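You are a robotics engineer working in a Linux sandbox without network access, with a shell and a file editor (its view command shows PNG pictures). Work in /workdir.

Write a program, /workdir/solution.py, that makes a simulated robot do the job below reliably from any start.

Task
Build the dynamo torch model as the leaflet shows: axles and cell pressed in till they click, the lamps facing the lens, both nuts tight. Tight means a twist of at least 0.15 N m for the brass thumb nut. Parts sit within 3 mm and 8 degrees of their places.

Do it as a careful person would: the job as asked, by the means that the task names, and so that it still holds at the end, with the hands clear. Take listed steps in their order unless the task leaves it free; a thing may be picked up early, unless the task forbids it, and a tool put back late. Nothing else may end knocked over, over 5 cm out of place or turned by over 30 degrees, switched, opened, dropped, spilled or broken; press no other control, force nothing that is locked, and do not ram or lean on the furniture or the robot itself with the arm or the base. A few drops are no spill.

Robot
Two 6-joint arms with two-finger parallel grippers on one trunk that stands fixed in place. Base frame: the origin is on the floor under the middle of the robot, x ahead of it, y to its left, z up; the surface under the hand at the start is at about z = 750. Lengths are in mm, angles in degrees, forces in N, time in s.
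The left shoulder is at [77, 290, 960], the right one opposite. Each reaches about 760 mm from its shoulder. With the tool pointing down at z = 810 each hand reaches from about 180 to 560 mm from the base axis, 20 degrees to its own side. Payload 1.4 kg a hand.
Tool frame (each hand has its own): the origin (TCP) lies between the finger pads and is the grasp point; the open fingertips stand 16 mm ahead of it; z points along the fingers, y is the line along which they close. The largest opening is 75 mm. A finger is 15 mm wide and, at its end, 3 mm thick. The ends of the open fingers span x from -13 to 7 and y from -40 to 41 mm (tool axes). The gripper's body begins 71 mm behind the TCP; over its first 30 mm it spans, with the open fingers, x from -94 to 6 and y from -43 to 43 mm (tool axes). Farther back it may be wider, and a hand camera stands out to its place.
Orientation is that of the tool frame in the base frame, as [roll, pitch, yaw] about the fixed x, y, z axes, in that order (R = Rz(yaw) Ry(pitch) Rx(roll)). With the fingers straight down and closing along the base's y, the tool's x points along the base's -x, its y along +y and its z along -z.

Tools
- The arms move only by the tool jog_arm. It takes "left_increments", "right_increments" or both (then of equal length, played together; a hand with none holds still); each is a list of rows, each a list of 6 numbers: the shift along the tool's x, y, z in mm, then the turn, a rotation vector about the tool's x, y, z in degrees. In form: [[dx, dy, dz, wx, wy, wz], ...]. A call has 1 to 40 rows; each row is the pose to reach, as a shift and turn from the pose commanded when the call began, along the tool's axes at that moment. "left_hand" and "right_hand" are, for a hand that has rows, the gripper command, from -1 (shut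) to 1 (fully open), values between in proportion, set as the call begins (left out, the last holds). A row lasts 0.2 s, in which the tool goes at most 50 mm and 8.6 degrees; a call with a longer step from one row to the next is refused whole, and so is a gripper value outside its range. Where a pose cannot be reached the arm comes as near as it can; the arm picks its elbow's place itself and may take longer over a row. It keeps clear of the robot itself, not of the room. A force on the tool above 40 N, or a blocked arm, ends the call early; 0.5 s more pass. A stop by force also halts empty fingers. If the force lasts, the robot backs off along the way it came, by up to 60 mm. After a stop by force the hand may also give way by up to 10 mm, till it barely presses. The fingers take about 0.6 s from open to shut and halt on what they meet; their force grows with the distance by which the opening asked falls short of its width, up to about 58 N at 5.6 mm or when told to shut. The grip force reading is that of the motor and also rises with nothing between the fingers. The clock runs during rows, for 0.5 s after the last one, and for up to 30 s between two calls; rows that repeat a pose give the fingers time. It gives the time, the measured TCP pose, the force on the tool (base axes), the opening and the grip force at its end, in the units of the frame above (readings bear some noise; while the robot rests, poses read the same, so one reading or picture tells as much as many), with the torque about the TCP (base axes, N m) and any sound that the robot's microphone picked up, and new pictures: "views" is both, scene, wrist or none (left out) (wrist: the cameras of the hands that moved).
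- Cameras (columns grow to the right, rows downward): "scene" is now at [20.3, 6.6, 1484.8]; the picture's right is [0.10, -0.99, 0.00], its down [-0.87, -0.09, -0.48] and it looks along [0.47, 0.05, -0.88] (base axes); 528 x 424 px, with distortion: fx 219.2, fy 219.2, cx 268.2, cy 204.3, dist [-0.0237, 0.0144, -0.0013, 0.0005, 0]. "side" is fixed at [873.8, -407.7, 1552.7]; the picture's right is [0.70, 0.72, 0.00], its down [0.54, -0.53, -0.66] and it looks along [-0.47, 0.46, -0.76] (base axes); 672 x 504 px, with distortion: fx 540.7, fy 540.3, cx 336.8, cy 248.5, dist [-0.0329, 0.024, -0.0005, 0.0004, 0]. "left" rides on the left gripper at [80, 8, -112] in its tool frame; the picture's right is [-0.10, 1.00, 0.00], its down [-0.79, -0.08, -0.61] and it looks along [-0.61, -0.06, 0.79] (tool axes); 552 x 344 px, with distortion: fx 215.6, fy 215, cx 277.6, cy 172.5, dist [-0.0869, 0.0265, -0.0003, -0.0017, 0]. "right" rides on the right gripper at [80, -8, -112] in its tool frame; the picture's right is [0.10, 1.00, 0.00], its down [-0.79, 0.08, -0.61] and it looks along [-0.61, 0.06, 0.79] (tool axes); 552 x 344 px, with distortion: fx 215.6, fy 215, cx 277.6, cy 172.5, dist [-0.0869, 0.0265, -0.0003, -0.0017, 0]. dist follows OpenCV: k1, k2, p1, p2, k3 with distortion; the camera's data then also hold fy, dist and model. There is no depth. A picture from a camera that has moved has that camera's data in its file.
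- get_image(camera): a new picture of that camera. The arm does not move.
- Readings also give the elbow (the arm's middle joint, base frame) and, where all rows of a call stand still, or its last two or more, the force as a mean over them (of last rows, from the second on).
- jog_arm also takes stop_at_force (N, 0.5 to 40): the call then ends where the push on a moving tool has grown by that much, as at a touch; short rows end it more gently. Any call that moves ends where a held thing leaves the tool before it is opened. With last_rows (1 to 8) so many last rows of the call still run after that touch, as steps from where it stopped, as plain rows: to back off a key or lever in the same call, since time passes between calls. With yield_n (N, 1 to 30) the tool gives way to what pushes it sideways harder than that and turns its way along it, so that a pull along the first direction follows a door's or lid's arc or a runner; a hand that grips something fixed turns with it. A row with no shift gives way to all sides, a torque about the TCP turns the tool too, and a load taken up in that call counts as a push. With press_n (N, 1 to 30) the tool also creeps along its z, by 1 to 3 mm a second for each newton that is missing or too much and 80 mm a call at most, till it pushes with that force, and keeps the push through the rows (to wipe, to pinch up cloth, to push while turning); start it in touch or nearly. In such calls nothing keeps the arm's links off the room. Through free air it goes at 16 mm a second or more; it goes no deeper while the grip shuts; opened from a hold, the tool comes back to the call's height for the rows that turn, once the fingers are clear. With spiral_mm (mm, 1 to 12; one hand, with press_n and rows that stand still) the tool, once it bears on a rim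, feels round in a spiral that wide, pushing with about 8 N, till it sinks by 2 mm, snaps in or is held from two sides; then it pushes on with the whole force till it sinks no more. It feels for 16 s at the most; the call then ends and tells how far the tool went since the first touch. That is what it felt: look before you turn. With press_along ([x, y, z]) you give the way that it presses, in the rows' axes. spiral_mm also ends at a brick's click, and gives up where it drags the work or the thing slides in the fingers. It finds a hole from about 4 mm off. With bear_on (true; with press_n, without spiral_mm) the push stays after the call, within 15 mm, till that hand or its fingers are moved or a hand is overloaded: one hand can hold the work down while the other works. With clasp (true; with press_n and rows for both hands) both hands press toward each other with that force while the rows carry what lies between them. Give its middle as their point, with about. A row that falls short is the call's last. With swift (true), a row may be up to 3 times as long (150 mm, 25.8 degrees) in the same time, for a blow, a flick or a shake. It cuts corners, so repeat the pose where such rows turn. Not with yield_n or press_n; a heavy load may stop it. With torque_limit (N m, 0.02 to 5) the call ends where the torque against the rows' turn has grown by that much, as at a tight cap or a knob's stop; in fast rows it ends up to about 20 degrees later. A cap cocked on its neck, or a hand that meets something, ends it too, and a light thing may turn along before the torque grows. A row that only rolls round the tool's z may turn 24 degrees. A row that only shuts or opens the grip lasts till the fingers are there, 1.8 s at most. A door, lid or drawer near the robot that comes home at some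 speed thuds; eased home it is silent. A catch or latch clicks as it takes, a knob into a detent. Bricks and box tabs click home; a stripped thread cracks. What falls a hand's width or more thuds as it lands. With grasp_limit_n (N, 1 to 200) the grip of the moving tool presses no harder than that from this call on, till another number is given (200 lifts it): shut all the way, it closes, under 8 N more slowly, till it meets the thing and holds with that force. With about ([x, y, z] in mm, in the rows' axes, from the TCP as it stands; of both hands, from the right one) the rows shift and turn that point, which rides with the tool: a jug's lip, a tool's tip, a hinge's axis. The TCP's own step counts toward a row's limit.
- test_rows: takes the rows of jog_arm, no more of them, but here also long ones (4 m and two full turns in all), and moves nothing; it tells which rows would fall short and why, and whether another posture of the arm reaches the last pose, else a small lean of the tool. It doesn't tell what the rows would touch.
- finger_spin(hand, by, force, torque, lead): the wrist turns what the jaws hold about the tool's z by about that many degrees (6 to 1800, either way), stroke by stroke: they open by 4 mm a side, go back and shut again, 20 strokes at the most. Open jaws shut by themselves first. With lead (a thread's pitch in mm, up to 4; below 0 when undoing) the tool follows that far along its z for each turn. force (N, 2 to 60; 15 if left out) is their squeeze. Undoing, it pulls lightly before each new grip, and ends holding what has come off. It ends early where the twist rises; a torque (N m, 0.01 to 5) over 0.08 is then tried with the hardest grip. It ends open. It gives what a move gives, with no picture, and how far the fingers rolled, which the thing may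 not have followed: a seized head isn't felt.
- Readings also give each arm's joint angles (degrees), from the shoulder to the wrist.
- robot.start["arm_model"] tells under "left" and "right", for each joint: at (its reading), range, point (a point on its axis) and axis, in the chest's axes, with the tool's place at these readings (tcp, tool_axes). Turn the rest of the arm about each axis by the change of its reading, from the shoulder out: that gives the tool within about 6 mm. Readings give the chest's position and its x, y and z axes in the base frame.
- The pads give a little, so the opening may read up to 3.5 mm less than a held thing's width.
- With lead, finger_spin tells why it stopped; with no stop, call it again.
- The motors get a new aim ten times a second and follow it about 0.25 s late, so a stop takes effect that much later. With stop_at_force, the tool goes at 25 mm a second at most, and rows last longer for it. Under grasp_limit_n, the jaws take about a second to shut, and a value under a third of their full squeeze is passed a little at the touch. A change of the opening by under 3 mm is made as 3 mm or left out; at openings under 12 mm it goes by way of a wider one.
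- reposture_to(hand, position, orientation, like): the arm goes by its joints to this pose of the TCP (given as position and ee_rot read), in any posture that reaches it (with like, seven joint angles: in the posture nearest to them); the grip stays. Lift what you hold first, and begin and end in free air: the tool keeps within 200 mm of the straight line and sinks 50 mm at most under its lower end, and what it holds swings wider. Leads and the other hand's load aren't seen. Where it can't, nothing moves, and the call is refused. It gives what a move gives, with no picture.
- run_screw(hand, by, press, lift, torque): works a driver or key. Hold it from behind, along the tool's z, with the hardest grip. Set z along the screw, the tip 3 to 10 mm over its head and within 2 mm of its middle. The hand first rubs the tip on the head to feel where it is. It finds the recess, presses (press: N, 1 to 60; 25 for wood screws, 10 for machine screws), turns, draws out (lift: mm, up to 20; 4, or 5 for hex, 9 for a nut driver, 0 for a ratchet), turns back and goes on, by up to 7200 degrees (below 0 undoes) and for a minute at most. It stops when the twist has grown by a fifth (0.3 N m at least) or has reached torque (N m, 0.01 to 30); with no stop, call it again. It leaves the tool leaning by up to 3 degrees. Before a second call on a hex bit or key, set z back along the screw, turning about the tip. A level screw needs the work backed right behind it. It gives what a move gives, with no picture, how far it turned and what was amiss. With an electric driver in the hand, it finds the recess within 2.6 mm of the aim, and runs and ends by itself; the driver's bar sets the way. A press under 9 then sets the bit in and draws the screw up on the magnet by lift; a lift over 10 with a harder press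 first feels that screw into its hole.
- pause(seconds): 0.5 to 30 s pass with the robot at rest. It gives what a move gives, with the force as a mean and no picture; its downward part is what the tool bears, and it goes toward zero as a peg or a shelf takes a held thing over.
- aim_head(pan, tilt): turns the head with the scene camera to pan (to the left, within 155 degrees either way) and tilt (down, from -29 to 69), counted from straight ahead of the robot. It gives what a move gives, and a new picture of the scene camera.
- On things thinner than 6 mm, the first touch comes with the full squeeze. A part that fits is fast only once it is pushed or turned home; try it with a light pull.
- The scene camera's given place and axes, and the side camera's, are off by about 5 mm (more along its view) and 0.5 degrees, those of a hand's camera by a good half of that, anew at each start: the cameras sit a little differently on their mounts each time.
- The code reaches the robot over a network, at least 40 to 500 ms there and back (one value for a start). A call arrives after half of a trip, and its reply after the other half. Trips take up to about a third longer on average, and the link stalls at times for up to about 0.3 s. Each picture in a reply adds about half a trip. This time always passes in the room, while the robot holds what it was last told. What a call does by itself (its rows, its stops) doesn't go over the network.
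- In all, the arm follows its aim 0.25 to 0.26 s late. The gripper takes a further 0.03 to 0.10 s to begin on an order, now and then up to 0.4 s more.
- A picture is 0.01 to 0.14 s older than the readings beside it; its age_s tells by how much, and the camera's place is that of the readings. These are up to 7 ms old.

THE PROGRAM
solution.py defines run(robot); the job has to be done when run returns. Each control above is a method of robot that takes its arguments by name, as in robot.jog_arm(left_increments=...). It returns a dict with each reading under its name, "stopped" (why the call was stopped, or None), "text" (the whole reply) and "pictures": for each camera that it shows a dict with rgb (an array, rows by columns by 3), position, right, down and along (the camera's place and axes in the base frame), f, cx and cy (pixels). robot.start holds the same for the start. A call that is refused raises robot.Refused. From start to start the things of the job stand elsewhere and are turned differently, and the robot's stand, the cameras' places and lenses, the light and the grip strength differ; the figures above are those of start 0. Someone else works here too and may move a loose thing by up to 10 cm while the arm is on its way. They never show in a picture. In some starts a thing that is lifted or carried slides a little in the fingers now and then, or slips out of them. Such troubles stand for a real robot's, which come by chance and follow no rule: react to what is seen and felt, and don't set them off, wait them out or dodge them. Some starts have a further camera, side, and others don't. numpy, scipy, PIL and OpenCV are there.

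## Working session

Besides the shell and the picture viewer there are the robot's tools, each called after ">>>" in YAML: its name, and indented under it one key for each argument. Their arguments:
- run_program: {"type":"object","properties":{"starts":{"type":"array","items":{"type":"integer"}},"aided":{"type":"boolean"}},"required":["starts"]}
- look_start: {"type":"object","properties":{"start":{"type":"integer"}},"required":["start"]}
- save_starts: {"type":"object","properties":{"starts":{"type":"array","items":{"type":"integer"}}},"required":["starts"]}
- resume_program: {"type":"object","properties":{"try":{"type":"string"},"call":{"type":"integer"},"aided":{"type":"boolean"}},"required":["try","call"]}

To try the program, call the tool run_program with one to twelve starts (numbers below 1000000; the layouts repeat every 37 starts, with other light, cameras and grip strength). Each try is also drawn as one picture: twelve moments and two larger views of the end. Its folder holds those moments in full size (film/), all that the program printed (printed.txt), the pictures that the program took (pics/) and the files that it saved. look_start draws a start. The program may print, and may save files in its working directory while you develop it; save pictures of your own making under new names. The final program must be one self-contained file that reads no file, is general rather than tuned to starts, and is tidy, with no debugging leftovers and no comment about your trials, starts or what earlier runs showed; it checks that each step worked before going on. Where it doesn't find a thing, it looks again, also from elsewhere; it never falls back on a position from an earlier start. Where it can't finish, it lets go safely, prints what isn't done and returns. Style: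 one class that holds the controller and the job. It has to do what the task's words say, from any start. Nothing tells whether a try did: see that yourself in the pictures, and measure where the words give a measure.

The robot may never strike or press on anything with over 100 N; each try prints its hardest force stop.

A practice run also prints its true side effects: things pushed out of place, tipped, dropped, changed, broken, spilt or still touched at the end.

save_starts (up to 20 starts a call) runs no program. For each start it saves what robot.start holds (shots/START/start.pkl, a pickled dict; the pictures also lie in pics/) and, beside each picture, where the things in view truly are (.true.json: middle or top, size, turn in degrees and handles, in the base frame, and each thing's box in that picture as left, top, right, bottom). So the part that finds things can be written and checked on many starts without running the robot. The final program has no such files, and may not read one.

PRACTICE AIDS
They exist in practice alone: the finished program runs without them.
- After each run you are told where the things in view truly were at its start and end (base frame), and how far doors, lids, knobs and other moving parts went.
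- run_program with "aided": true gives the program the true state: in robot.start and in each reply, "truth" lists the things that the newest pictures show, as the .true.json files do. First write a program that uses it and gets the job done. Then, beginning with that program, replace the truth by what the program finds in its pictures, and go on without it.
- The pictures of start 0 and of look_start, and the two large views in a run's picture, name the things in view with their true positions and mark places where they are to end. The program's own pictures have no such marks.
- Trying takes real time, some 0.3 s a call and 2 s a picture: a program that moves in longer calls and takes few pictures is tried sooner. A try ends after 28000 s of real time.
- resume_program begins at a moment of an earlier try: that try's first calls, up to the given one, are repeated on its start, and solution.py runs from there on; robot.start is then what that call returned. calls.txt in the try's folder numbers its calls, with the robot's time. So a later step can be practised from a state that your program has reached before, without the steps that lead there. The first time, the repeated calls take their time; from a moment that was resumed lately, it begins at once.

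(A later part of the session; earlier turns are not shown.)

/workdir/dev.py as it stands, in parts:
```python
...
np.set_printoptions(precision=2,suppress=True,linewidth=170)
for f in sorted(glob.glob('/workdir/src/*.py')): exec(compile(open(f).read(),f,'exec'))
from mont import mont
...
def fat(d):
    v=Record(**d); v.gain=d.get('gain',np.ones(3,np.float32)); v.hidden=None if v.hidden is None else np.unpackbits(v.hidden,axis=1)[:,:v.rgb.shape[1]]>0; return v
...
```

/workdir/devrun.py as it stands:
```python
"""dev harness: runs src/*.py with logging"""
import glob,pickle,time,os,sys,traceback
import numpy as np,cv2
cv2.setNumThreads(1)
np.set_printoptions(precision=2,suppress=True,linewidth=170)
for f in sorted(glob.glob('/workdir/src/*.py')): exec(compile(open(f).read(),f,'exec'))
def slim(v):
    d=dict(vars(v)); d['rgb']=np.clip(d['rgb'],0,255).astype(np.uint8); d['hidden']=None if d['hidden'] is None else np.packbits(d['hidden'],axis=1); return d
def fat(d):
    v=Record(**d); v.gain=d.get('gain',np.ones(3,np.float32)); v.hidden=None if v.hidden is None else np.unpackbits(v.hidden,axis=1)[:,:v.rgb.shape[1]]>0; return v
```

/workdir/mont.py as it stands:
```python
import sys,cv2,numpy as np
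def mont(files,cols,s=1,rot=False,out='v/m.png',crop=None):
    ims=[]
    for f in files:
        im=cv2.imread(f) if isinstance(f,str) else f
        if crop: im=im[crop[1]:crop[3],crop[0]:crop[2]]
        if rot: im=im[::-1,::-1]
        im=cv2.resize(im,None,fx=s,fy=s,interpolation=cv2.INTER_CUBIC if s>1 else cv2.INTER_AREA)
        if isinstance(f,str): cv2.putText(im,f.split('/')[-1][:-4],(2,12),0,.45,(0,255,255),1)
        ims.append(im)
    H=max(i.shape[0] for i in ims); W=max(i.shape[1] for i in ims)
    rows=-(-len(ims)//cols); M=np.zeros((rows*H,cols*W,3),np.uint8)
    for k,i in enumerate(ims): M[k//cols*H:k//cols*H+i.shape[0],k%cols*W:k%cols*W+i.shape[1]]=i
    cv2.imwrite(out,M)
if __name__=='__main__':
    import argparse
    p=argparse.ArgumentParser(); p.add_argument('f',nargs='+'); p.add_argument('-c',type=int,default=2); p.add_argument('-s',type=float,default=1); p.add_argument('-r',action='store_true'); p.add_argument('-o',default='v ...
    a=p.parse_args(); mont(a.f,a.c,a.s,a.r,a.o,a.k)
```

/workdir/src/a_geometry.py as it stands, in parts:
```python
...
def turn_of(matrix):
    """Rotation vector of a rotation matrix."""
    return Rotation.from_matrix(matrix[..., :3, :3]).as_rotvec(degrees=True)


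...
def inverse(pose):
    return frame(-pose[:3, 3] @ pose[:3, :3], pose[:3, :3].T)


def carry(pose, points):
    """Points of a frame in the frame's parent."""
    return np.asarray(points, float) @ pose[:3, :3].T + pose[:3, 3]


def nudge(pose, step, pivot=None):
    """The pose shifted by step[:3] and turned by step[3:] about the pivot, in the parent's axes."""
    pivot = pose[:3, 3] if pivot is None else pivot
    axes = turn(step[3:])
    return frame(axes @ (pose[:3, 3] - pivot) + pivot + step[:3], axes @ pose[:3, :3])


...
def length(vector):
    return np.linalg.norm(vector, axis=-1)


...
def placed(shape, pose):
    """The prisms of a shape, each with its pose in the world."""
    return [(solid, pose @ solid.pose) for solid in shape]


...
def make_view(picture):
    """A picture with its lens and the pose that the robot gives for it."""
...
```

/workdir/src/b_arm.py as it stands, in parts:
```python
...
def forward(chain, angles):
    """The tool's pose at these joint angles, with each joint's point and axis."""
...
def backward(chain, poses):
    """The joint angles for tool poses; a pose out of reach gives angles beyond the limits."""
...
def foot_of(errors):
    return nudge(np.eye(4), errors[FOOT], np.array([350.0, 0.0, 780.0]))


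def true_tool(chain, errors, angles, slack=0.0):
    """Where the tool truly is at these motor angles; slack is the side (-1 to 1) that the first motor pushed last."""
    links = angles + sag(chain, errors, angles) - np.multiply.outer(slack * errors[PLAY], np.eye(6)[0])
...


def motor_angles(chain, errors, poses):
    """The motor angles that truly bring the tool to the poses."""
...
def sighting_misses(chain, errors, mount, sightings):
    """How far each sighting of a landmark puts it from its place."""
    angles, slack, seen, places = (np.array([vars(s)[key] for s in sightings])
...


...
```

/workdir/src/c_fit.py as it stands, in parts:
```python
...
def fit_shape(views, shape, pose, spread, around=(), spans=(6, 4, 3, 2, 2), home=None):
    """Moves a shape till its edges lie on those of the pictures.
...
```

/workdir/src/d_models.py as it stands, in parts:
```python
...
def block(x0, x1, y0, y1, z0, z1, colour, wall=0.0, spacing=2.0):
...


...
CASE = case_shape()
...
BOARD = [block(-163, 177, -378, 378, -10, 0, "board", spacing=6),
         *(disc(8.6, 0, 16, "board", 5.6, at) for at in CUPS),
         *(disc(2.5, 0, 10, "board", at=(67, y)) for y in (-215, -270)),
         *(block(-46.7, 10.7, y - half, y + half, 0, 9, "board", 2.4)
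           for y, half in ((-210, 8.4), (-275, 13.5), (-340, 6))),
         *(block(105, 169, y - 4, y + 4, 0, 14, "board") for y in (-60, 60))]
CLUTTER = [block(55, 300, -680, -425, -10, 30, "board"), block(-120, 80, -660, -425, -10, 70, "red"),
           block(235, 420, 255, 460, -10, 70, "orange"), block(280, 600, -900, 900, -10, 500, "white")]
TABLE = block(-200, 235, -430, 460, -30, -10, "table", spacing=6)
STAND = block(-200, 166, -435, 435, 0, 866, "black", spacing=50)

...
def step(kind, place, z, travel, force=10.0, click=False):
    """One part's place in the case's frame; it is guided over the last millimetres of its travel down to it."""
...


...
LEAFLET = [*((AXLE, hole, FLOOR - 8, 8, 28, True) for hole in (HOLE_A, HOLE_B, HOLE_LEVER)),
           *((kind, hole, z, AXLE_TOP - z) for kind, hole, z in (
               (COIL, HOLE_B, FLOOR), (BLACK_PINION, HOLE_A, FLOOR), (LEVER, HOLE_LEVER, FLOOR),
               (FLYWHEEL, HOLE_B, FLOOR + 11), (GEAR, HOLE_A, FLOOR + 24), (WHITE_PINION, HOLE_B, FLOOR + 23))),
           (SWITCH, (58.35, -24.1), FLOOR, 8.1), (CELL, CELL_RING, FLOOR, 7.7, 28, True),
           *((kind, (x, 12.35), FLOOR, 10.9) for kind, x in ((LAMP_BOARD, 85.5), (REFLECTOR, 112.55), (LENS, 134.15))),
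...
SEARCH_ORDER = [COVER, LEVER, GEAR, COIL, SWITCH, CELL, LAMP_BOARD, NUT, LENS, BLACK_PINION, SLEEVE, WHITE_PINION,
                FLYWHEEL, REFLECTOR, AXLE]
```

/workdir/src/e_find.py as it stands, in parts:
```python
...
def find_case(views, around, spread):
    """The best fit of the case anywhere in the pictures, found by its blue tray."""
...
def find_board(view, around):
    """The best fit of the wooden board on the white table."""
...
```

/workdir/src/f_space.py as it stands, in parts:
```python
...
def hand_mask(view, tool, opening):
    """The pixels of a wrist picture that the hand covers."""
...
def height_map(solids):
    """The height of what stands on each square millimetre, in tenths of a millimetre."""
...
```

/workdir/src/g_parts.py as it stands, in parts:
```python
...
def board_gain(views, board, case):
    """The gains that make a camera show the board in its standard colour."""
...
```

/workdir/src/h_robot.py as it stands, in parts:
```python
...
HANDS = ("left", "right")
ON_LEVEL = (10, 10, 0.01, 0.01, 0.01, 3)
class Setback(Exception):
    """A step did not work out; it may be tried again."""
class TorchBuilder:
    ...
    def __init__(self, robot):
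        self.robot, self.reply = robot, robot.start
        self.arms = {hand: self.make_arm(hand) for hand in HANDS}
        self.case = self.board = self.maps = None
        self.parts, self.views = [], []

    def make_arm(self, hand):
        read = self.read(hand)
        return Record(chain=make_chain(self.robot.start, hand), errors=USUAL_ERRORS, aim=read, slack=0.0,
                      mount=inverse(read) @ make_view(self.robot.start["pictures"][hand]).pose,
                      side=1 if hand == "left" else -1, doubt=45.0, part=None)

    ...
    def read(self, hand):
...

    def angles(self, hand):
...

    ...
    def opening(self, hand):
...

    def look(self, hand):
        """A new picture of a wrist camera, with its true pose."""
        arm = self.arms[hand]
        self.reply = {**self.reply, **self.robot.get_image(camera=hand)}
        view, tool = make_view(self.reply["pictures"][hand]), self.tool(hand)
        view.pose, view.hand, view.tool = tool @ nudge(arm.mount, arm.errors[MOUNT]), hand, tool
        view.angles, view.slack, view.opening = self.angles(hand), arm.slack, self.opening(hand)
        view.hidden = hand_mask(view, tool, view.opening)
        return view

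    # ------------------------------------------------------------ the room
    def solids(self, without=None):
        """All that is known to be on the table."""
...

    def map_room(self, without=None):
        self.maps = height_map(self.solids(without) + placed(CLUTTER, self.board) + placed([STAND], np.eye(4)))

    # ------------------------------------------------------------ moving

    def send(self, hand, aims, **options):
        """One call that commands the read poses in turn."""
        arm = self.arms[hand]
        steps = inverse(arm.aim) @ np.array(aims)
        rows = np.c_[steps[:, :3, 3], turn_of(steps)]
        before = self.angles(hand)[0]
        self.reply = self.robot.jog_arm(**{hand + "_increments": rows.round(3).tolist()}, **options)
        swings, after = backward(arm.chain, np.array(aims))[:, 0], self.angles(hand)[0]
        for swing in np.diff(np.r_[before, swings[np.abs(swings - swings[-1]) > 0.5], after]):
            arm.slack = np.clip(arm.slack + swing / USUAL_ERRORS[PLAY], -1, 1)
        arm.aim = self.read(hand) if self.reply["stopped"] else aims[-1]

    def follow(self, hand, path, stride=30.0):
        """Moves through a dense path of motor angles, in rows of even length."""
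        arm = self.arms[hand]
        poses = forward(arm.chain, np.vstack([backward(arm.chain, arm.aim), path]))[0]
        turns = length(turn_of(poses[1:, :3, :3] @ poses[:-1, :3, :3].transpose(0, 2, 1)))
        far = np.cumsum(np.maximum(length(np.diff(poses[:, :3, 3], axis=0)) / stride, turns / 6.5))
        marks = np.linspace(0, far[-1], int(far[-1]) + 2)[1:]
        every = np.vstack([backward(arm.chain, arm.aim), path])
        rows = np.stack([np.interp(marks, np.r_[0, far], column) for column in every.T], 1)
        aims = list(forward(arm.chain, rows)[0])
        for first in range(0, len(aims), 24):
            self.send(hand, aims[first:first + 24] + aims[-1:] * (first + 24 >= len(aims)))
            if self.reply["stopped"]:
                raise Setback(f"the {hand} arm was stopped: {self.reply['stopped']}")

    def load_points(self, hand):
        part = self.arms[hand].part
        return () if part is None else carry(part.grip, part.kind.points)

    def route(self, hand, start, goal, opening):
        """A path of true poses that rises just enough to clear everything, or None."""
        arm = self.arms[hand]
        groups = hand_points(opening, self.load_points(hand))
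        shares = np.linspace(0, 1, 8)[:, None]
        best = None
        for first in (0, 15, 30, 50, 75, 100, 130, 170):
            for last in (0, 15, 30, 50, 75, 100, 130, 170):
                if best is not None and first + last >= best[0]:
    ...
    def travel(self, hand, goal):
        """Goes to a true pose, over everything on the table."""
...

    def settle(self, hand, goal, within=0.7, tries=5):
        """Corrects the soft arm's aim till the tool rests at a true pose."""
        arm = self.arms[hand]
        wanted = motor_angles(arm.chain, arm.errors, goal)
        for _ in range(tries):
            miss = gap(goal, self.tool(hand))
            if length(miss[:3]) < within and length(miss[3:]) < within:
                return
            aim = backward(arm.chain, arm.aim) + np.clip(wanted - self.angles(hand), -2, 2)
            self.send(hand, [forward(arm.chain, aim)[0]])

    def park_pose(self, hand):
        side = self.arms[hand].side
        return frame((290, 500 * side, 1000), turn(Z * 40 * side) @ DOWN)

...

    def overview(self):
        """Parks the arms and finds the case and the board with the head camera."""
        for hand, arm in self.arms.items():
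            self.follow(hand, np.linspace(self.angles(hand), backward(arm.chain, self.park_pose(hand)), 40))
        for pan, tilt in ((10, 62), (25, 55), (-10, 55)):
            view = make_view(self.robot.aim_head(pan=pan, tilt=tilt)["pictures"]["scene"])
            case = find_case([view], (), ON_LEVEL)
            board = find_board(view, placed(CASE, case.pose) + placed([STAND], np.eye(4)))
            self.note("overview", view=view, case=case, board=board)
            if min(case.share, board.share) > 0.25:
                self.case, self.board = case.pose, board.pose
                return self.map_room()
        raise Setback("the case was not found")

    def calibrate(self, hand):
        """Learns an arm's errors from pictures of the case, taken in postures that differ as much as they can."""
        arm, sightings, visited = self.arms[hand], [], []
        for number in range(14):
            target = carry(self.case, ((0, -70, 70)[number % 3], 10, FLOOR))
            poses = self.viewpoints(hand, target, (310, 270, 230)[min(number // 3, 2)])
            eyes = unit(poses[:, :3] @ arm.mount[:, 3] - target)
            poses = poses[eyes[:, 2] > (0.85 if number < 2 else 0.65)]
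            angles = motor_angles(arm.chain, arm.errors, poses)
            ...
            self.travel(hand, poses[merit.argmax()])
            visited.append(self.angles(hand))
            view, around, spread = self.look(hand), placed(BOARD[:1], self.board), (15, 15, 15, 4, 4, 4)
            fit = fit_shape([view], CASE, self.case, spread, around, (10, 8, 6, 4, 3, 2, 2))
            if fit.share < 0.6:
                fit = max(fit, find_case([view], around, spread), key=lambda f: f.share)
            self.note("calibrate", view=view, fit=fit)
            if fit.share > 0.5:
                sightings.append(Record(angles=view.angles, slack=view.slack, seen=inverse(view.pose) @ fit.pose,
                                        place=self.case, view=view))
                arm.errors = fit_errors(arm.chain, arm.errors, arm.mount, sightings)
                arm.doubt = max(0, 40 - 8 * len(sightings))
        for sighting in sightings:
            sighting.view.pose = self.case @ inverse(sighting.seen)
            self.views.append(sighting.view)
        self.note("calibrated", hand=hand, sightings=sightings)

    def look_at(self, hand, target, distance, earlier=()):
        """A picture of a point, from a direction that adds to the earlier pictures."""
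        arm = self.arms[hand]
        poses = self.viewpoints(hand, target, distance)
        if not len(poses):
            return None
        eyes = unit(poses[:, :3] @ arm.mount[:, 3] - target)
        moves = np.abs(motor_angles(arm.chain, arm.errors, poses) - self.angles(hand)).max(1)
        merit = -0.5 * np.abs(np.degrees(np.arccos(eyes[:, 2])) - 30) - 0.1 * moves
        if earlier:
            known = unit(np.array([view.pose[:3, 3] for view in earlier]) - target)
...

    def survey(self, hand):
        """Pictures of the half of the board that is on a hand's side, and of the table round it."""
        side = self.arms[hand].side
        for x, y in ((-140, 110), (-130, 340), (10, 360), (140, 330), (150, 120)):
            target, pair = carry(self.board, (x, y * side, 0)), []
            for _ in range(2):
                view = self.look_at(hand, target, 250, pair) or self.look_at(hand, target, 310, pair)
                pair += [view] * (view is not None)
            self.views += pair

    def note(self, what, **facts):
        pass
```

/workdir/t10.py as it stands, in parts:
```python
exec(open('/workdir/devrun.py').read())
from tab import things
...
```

View /workdir/start0/pics/000_side.png

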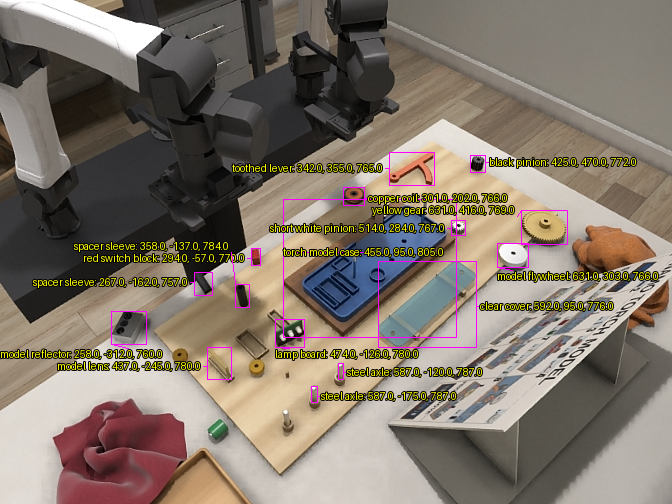

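```bash
cd /workdir && cat > build.py <<'EOF'
import glob,os
def build():
    text=''.join(open(f).read() for f in sorted(glob.glob('/workdir/src/*.py')))
    if not os.path.exists('/workdir/core.py') or open('/workdir/core.py').read()!=text:
        tmp='/workdir/core.%d.tmp'%os.getpid(); open(tmp,'w').write(text); os.replace(tmp,'/workdir/core.py')
    return text
EOF
python - <<'EOF'
import re
for f in ('dev.py','devrun.py'):
    s=open(f).read()
    s=s.replace("for f in sorted(glob.glob('/workdir/src/*.py')): exec(compile(open(f).read(),f,'exec'))","exec(open('/workdir/build.py').read()); exec(compile(build(),'/workdir/core.py','exec'))")
    open(f,'w').write(s)
s=open('src/h_robot.py').read()
s=s.replace('''errors=USUAL_ERRORS, aim=read, slack=0.0,''','''errors=USUAL_ERRORS, slack=0.0, part=None,''')
s=s.replace('''side=1 if hand == "left" else -1, doubt=45.0, part=None)''','''side=1 if hand == "left" else -1, doubt=45.0, gain=np.ones(3, np.float32))''')
s=s.replace('''        view, tool = make_view(self.reply["pictures"][hand]), self.tool(hand)
        view.pose, view.hand, view.tool = tool @ nudge(arm.mount, arm.errors[MOUNT]), hand, tool
        view.angles, view.slack, view.opening = self.angles(hand), arm.slack, self.opening(hand)
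        view.hidden = hand_mask(view, tool, view.opening)
        return view
''','''        view, tool = make_view(self.reply["pictures"][hand]), self.tool(hand)
        view.pose, view.gain = tool @ nudge(arm.mount, arm.errors[MOUNT]), arm.gain
        view.hidden = hand_mask(view, tool, self.opening(hand))
        return view
''')
a=s.index('    def send(self'); b=s.index('    def load_points')
s=s[:a]+'''    def send(self, hand, aims, **options):
        """One call that leads the tool through read poses, counted from where it stands."""
        arm, before = self.arms[hand], self.angles(hand)[0]
        steps = inverse(self.read(hand)) @ np.array(aims)
        rows = np.c_[steps[:, :3, 3], turn_of(steps)]
        self.reply = self.robot.jog_arm(**{hand + "_increments": rows.round(3).tolist()}, **options)
        swings, after = backward(arm.chain, np.array(aims))[:, 0], self.angles(hand)[0]
        for swing in np.diff(np.r_[before, swings[np.abs(swings - swings[-1]) > 0.5], after]):
            arm.slack = np.clip(arm.slack + swing / USUAL_ERRORS[PLAY], -1, 1)

    def follow(self, hand, path, stride=30.0, **options):
        """Moves through a dense path of motor angles, in rows of even length."""
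        chain, path = self.arms[hand].chain, np.vstack([self.angles(hand), path])
        poses = forward(chain, path)[0]
        turns = length(turn_of(poses[1:, :3, :3] @ poses[:-1, :3, :3].transpose(0, 2, 1)))
        far = np.cumsum(np.maximum(length(np.diff(poses[:, :3, 3], axis=0)) / stride, turns / 6))
        marks = np.linspace(0, far[-1], int(far[-1]) + 2)[1:]
        aims = list(forward(chain, np.stack([np.interp(marks, np.r_[0, far], column) for column in path.T], 1))[0])
        for first in range(0, len(aims), 24):
            self.send(hand, aims[first:first + 24] + aims[-1:] * (first + 24 >= len(aims)), **options)
            if self.reply["stopped"]:
                raise Setback(f"the {hand} arm was stopped: {self.reply['stopped']}")

    def set_jaws(self, hand, opening):
        self.send(hand, [self.read(hand)], **{hand + "_hand": float(np.clip(opening / 37.5 - 1, -1, 1))})

    def motors_for(self, hand, poses):
        """The motor angles for true poses close by."""
        arm = self.arms[hand]
        here = motor_angles(arm.chain, arm.errors, self.tool(hand))
        return self.angles(hand) + motor_angles(arm.chain, arm.errors, np.array(poses)) - here

    def glide(self, hand, goal, stride=10.0, **options):
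        """Goes straight to a true pose close by."""
        start = self.tool(hand)
        path = [nudge(start, share * gap(goal, start)) for share in np.linspace(0, 1, 7)[1:]]
        self.follow(hand, self.motors_for(hand, path), stride, **options)

'''+s[b:]
a=s.index('    def settle(self'); b=s.index('    def park_pose')
s=s[:a]+'''    def settle(self, hand, goal, within=0.7, tries=4):
        """Corrects the soft arm's aim till the tool rests at a true pose."""
        for _ in range(tries):
            miss = gap(goal, self.tool(hand))
            self.note("settle", miss=miss)
            if max(length(miss[:3]), length(miss[3:])) < within:
                return
            self.send(hand, [forward(self.arms[hand].chain, self.motors_for(hand, goal))[0]])

'''+s[b:]
a=s.index('    def overview(self'); b=s.index('    def calibrate')
s=s[:a]+'''    def overview(self):
        """Finds the case and the board with the head camera."""
        for pan, tilt in ((10, 62), (25, 55), (-10, 55)):
            view = make_view(self.robot.aim_head(pan=pan, tilt=tilt)["pictures"]["scene"])
            case = find_case([view], (), ON_LEVEL)
            board = find_board(view, placed(CASE, case.pose) + placed([STAND], np.eye(4)))
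            self.note("overview", view=view, case=case, board=board)
            if min(case.share, board.share) > 0.25:
                return case.pose, board.pose
        raise Setback("the case was not found")

'''+s[b:]
s=s.replace('''                sightings.append(Record(angles=view.angles, slack=view.slack, seen=inverse(view.pose) @ fit.pose,
                                        place=self.case, view=view))''','''                sightings.append(Record(angles=visited[-1], slack=arm.slack, seen=inverse(view.pose) @ fit.pose,
                                        place=self.case, view=view))''')
s=s.replace('''        for sighting in sightings:
            sighting.view.pose = self.case @ inverse(sighting.seen)
            self.views.append(sighting.view)
        self.note("calibrated", hand=hand, sightings=sightings)
''','''        self.note("calibrated", hand=hand, sightings=sightings)
        if len(sightings) < 9 or np.median(length(sighting_misses(arm.chain, arm.errors, arm.mount, sightings))) > 1.5:
            raise Setback(f"the {hand} arm could not be calibrated")
        views = [sighting.view for sighting in sightings]
        for view, sighting in zip(views, sightings):
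            tool = true_tool(arm.chain, arm.errors, sighting.angles, sighting.slack)
            view.pose = tool @ nudge(arm.mount, arm.errors[MOUNT])
        arm.gain = board_gain(views, self.board, self.case)
        for view in views:
            view.gain = arm.gain
        return views
''')
a=s.index('    def survey(self'); b=s.index('    def note')
s=s[:a]+'''    def survey(self, hand):
        """Pictures of the half of the board that is on a hand's side, and of the table round it."""
        views = []
        for x, y in ((-140, 110), (-150, 370), (0, 400), (140, 370), (160, 150), (0, 250)):
            target, pair = carry(self.board, (x, y * self.arms[hand].side, 0)), []
            for _ in range(2):
                view = self.look_at(hand, target, 250, pair) or self.look_at(hand, target, 310, pair)
                pair += [view] * (view is not None)
            views += pair
        return views

    def get_bearings(self):
        """Calibrates both arms while the case stands still, and returns pictures of the whole board."""
        self.case, self.board = self.overview()
        self.parts = [Record(kind=step.kind, pose=None, hand=None, grip=None, step=None) for step in self.steps]
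        self.map_room()
        views = []
        for hand in HANDS:
            views += self.calibrate(hand) + self.survey(hand)
            self.travel(hand, self.park_pose(hand))
        if length(gap(self.overview()[0], self.case)) > 2:
            raise Setback("the case was moved")
        self.board = fit_shape(views[::2], BOARD, self.board, ON_LEVEL, placed(CASE, self.case)).pose
        return views

'''+s[b:]
s=s.replace('''        self.parts, self.views = [], []
''','''        self.parts, self.steps = [], [step(*entry) for entry in LEAFLET]
''')
s=s.replace('''        self.maps = height_map(self.solids(without) + placed(CLUTTER, self.board) + placed([STAND], np.eye(4)))
''','''        """Maps the height of things; while a part is missing it could stand anywhere on the table."""
        missing = any(part.pose is None for part in self.parts)
        self.maps = height_map(self.solids(without) + self.furniture() + placed([BLANKET] * missing, self.board))
''')
s=s.replace('''    def map_room(self''','''    def furniture(self):
        foot = foot_of(np.mean([arm.errors for arm in self.arms.values()], 0))
        return placed(CLUTTER, self.board) + placed([STAND], foot)

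    def map_room(self''')
open('src/h_robot.py','w').write(s)
s=open('src/d_models.py').read()
s=s.replace('''STAND = block''','''BLANKET = block(-230, 235, -430, 460, 0, 52, "table", spacing=50)
STAND = block''')
open('src/d_models.py','w').write(s)
EOF
cat >> devrun.py <<'EOF'
KINDS={k.name:k for k in SEARCH_ORDER}
def dump(b,name,**extra):
    d={k:v for k,v in vars(b).items() if k not in('robot','maps','reply','log')}
    d['parts']=[{**vars(p),'kind':p.kind.name,'step':None if p.step is None else [s is p.step for s in b.steps].index(True)} for p in b.parts]
    d['steps']=None
    d['arms']={h:{**vars(a),'part':None if a.part is None else [p is a.part for p in b.parts].index(True)} for h,a in b.arms.items()}
    d['reply']={k:v for k,v in b.reply.items() if k!='pictures'}
    d.update(extra); pickle.dump(d,open(name,'wb'))
def load(cls,name,robot=None):
    d=pickle.load(open(name,'rb')); b=cls.__new__(cls); vars(b).update(d); b.robot=robot
    if robot is not None: b.reply=robot.start
    b.steps=[step(*e) for e in LEAFLET]
    b.parts=[Record(**{**p,'kind':KINDS[p['kind']],'step':None if p['step'] is None else b.steps[p['step']]}) for p in d['parts']]
    b.arms={h:Record(**{**a,'part':None if a['part'] is None else b.parts[a['part']]}) for h,a in d['arms'].items()}
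    for p in b.parts:
        if p.step is not None: p.step.part=p
    if 'views' in d: b.views=[fat(v) for v in d['views']]
    b.map_room(); return b
EOF
cat > solution.py <<'EOF'
import os; os.environ['OPENBLAS_NUM_THREADS']='1'
exec(open('/workdir/devrun.py').read())
class B(TorchBuilder):
    def note(s,what,**f):
        if what=='calibrated':
            a=s.arms[f['hand']]; m=sighting_misses(a.chain,a.errors,a.mount,f['sightings']); print(f['hand'],len(m),'miss %.2f %.2f'%(np.median(length(m)),length(m).max()),end='; ')
def run(robot):
    b=B(robot)
    for hand, arm in b.arms.items(): b.follow(hand, np.linspace(b.angles(hand), backward(arm.chain, b.park_pose(hand)), 40))
    views=b.get_bearings()
    dump(b,'state.pkl',views=[slim(v) for v in views]); print(len(views),'t',b.reply['t'],'cpu %.0f'%time.process_time())
EOF
python -c "
exec(open('devrun.py').read()); print('ok')"
```

```text
ok
```

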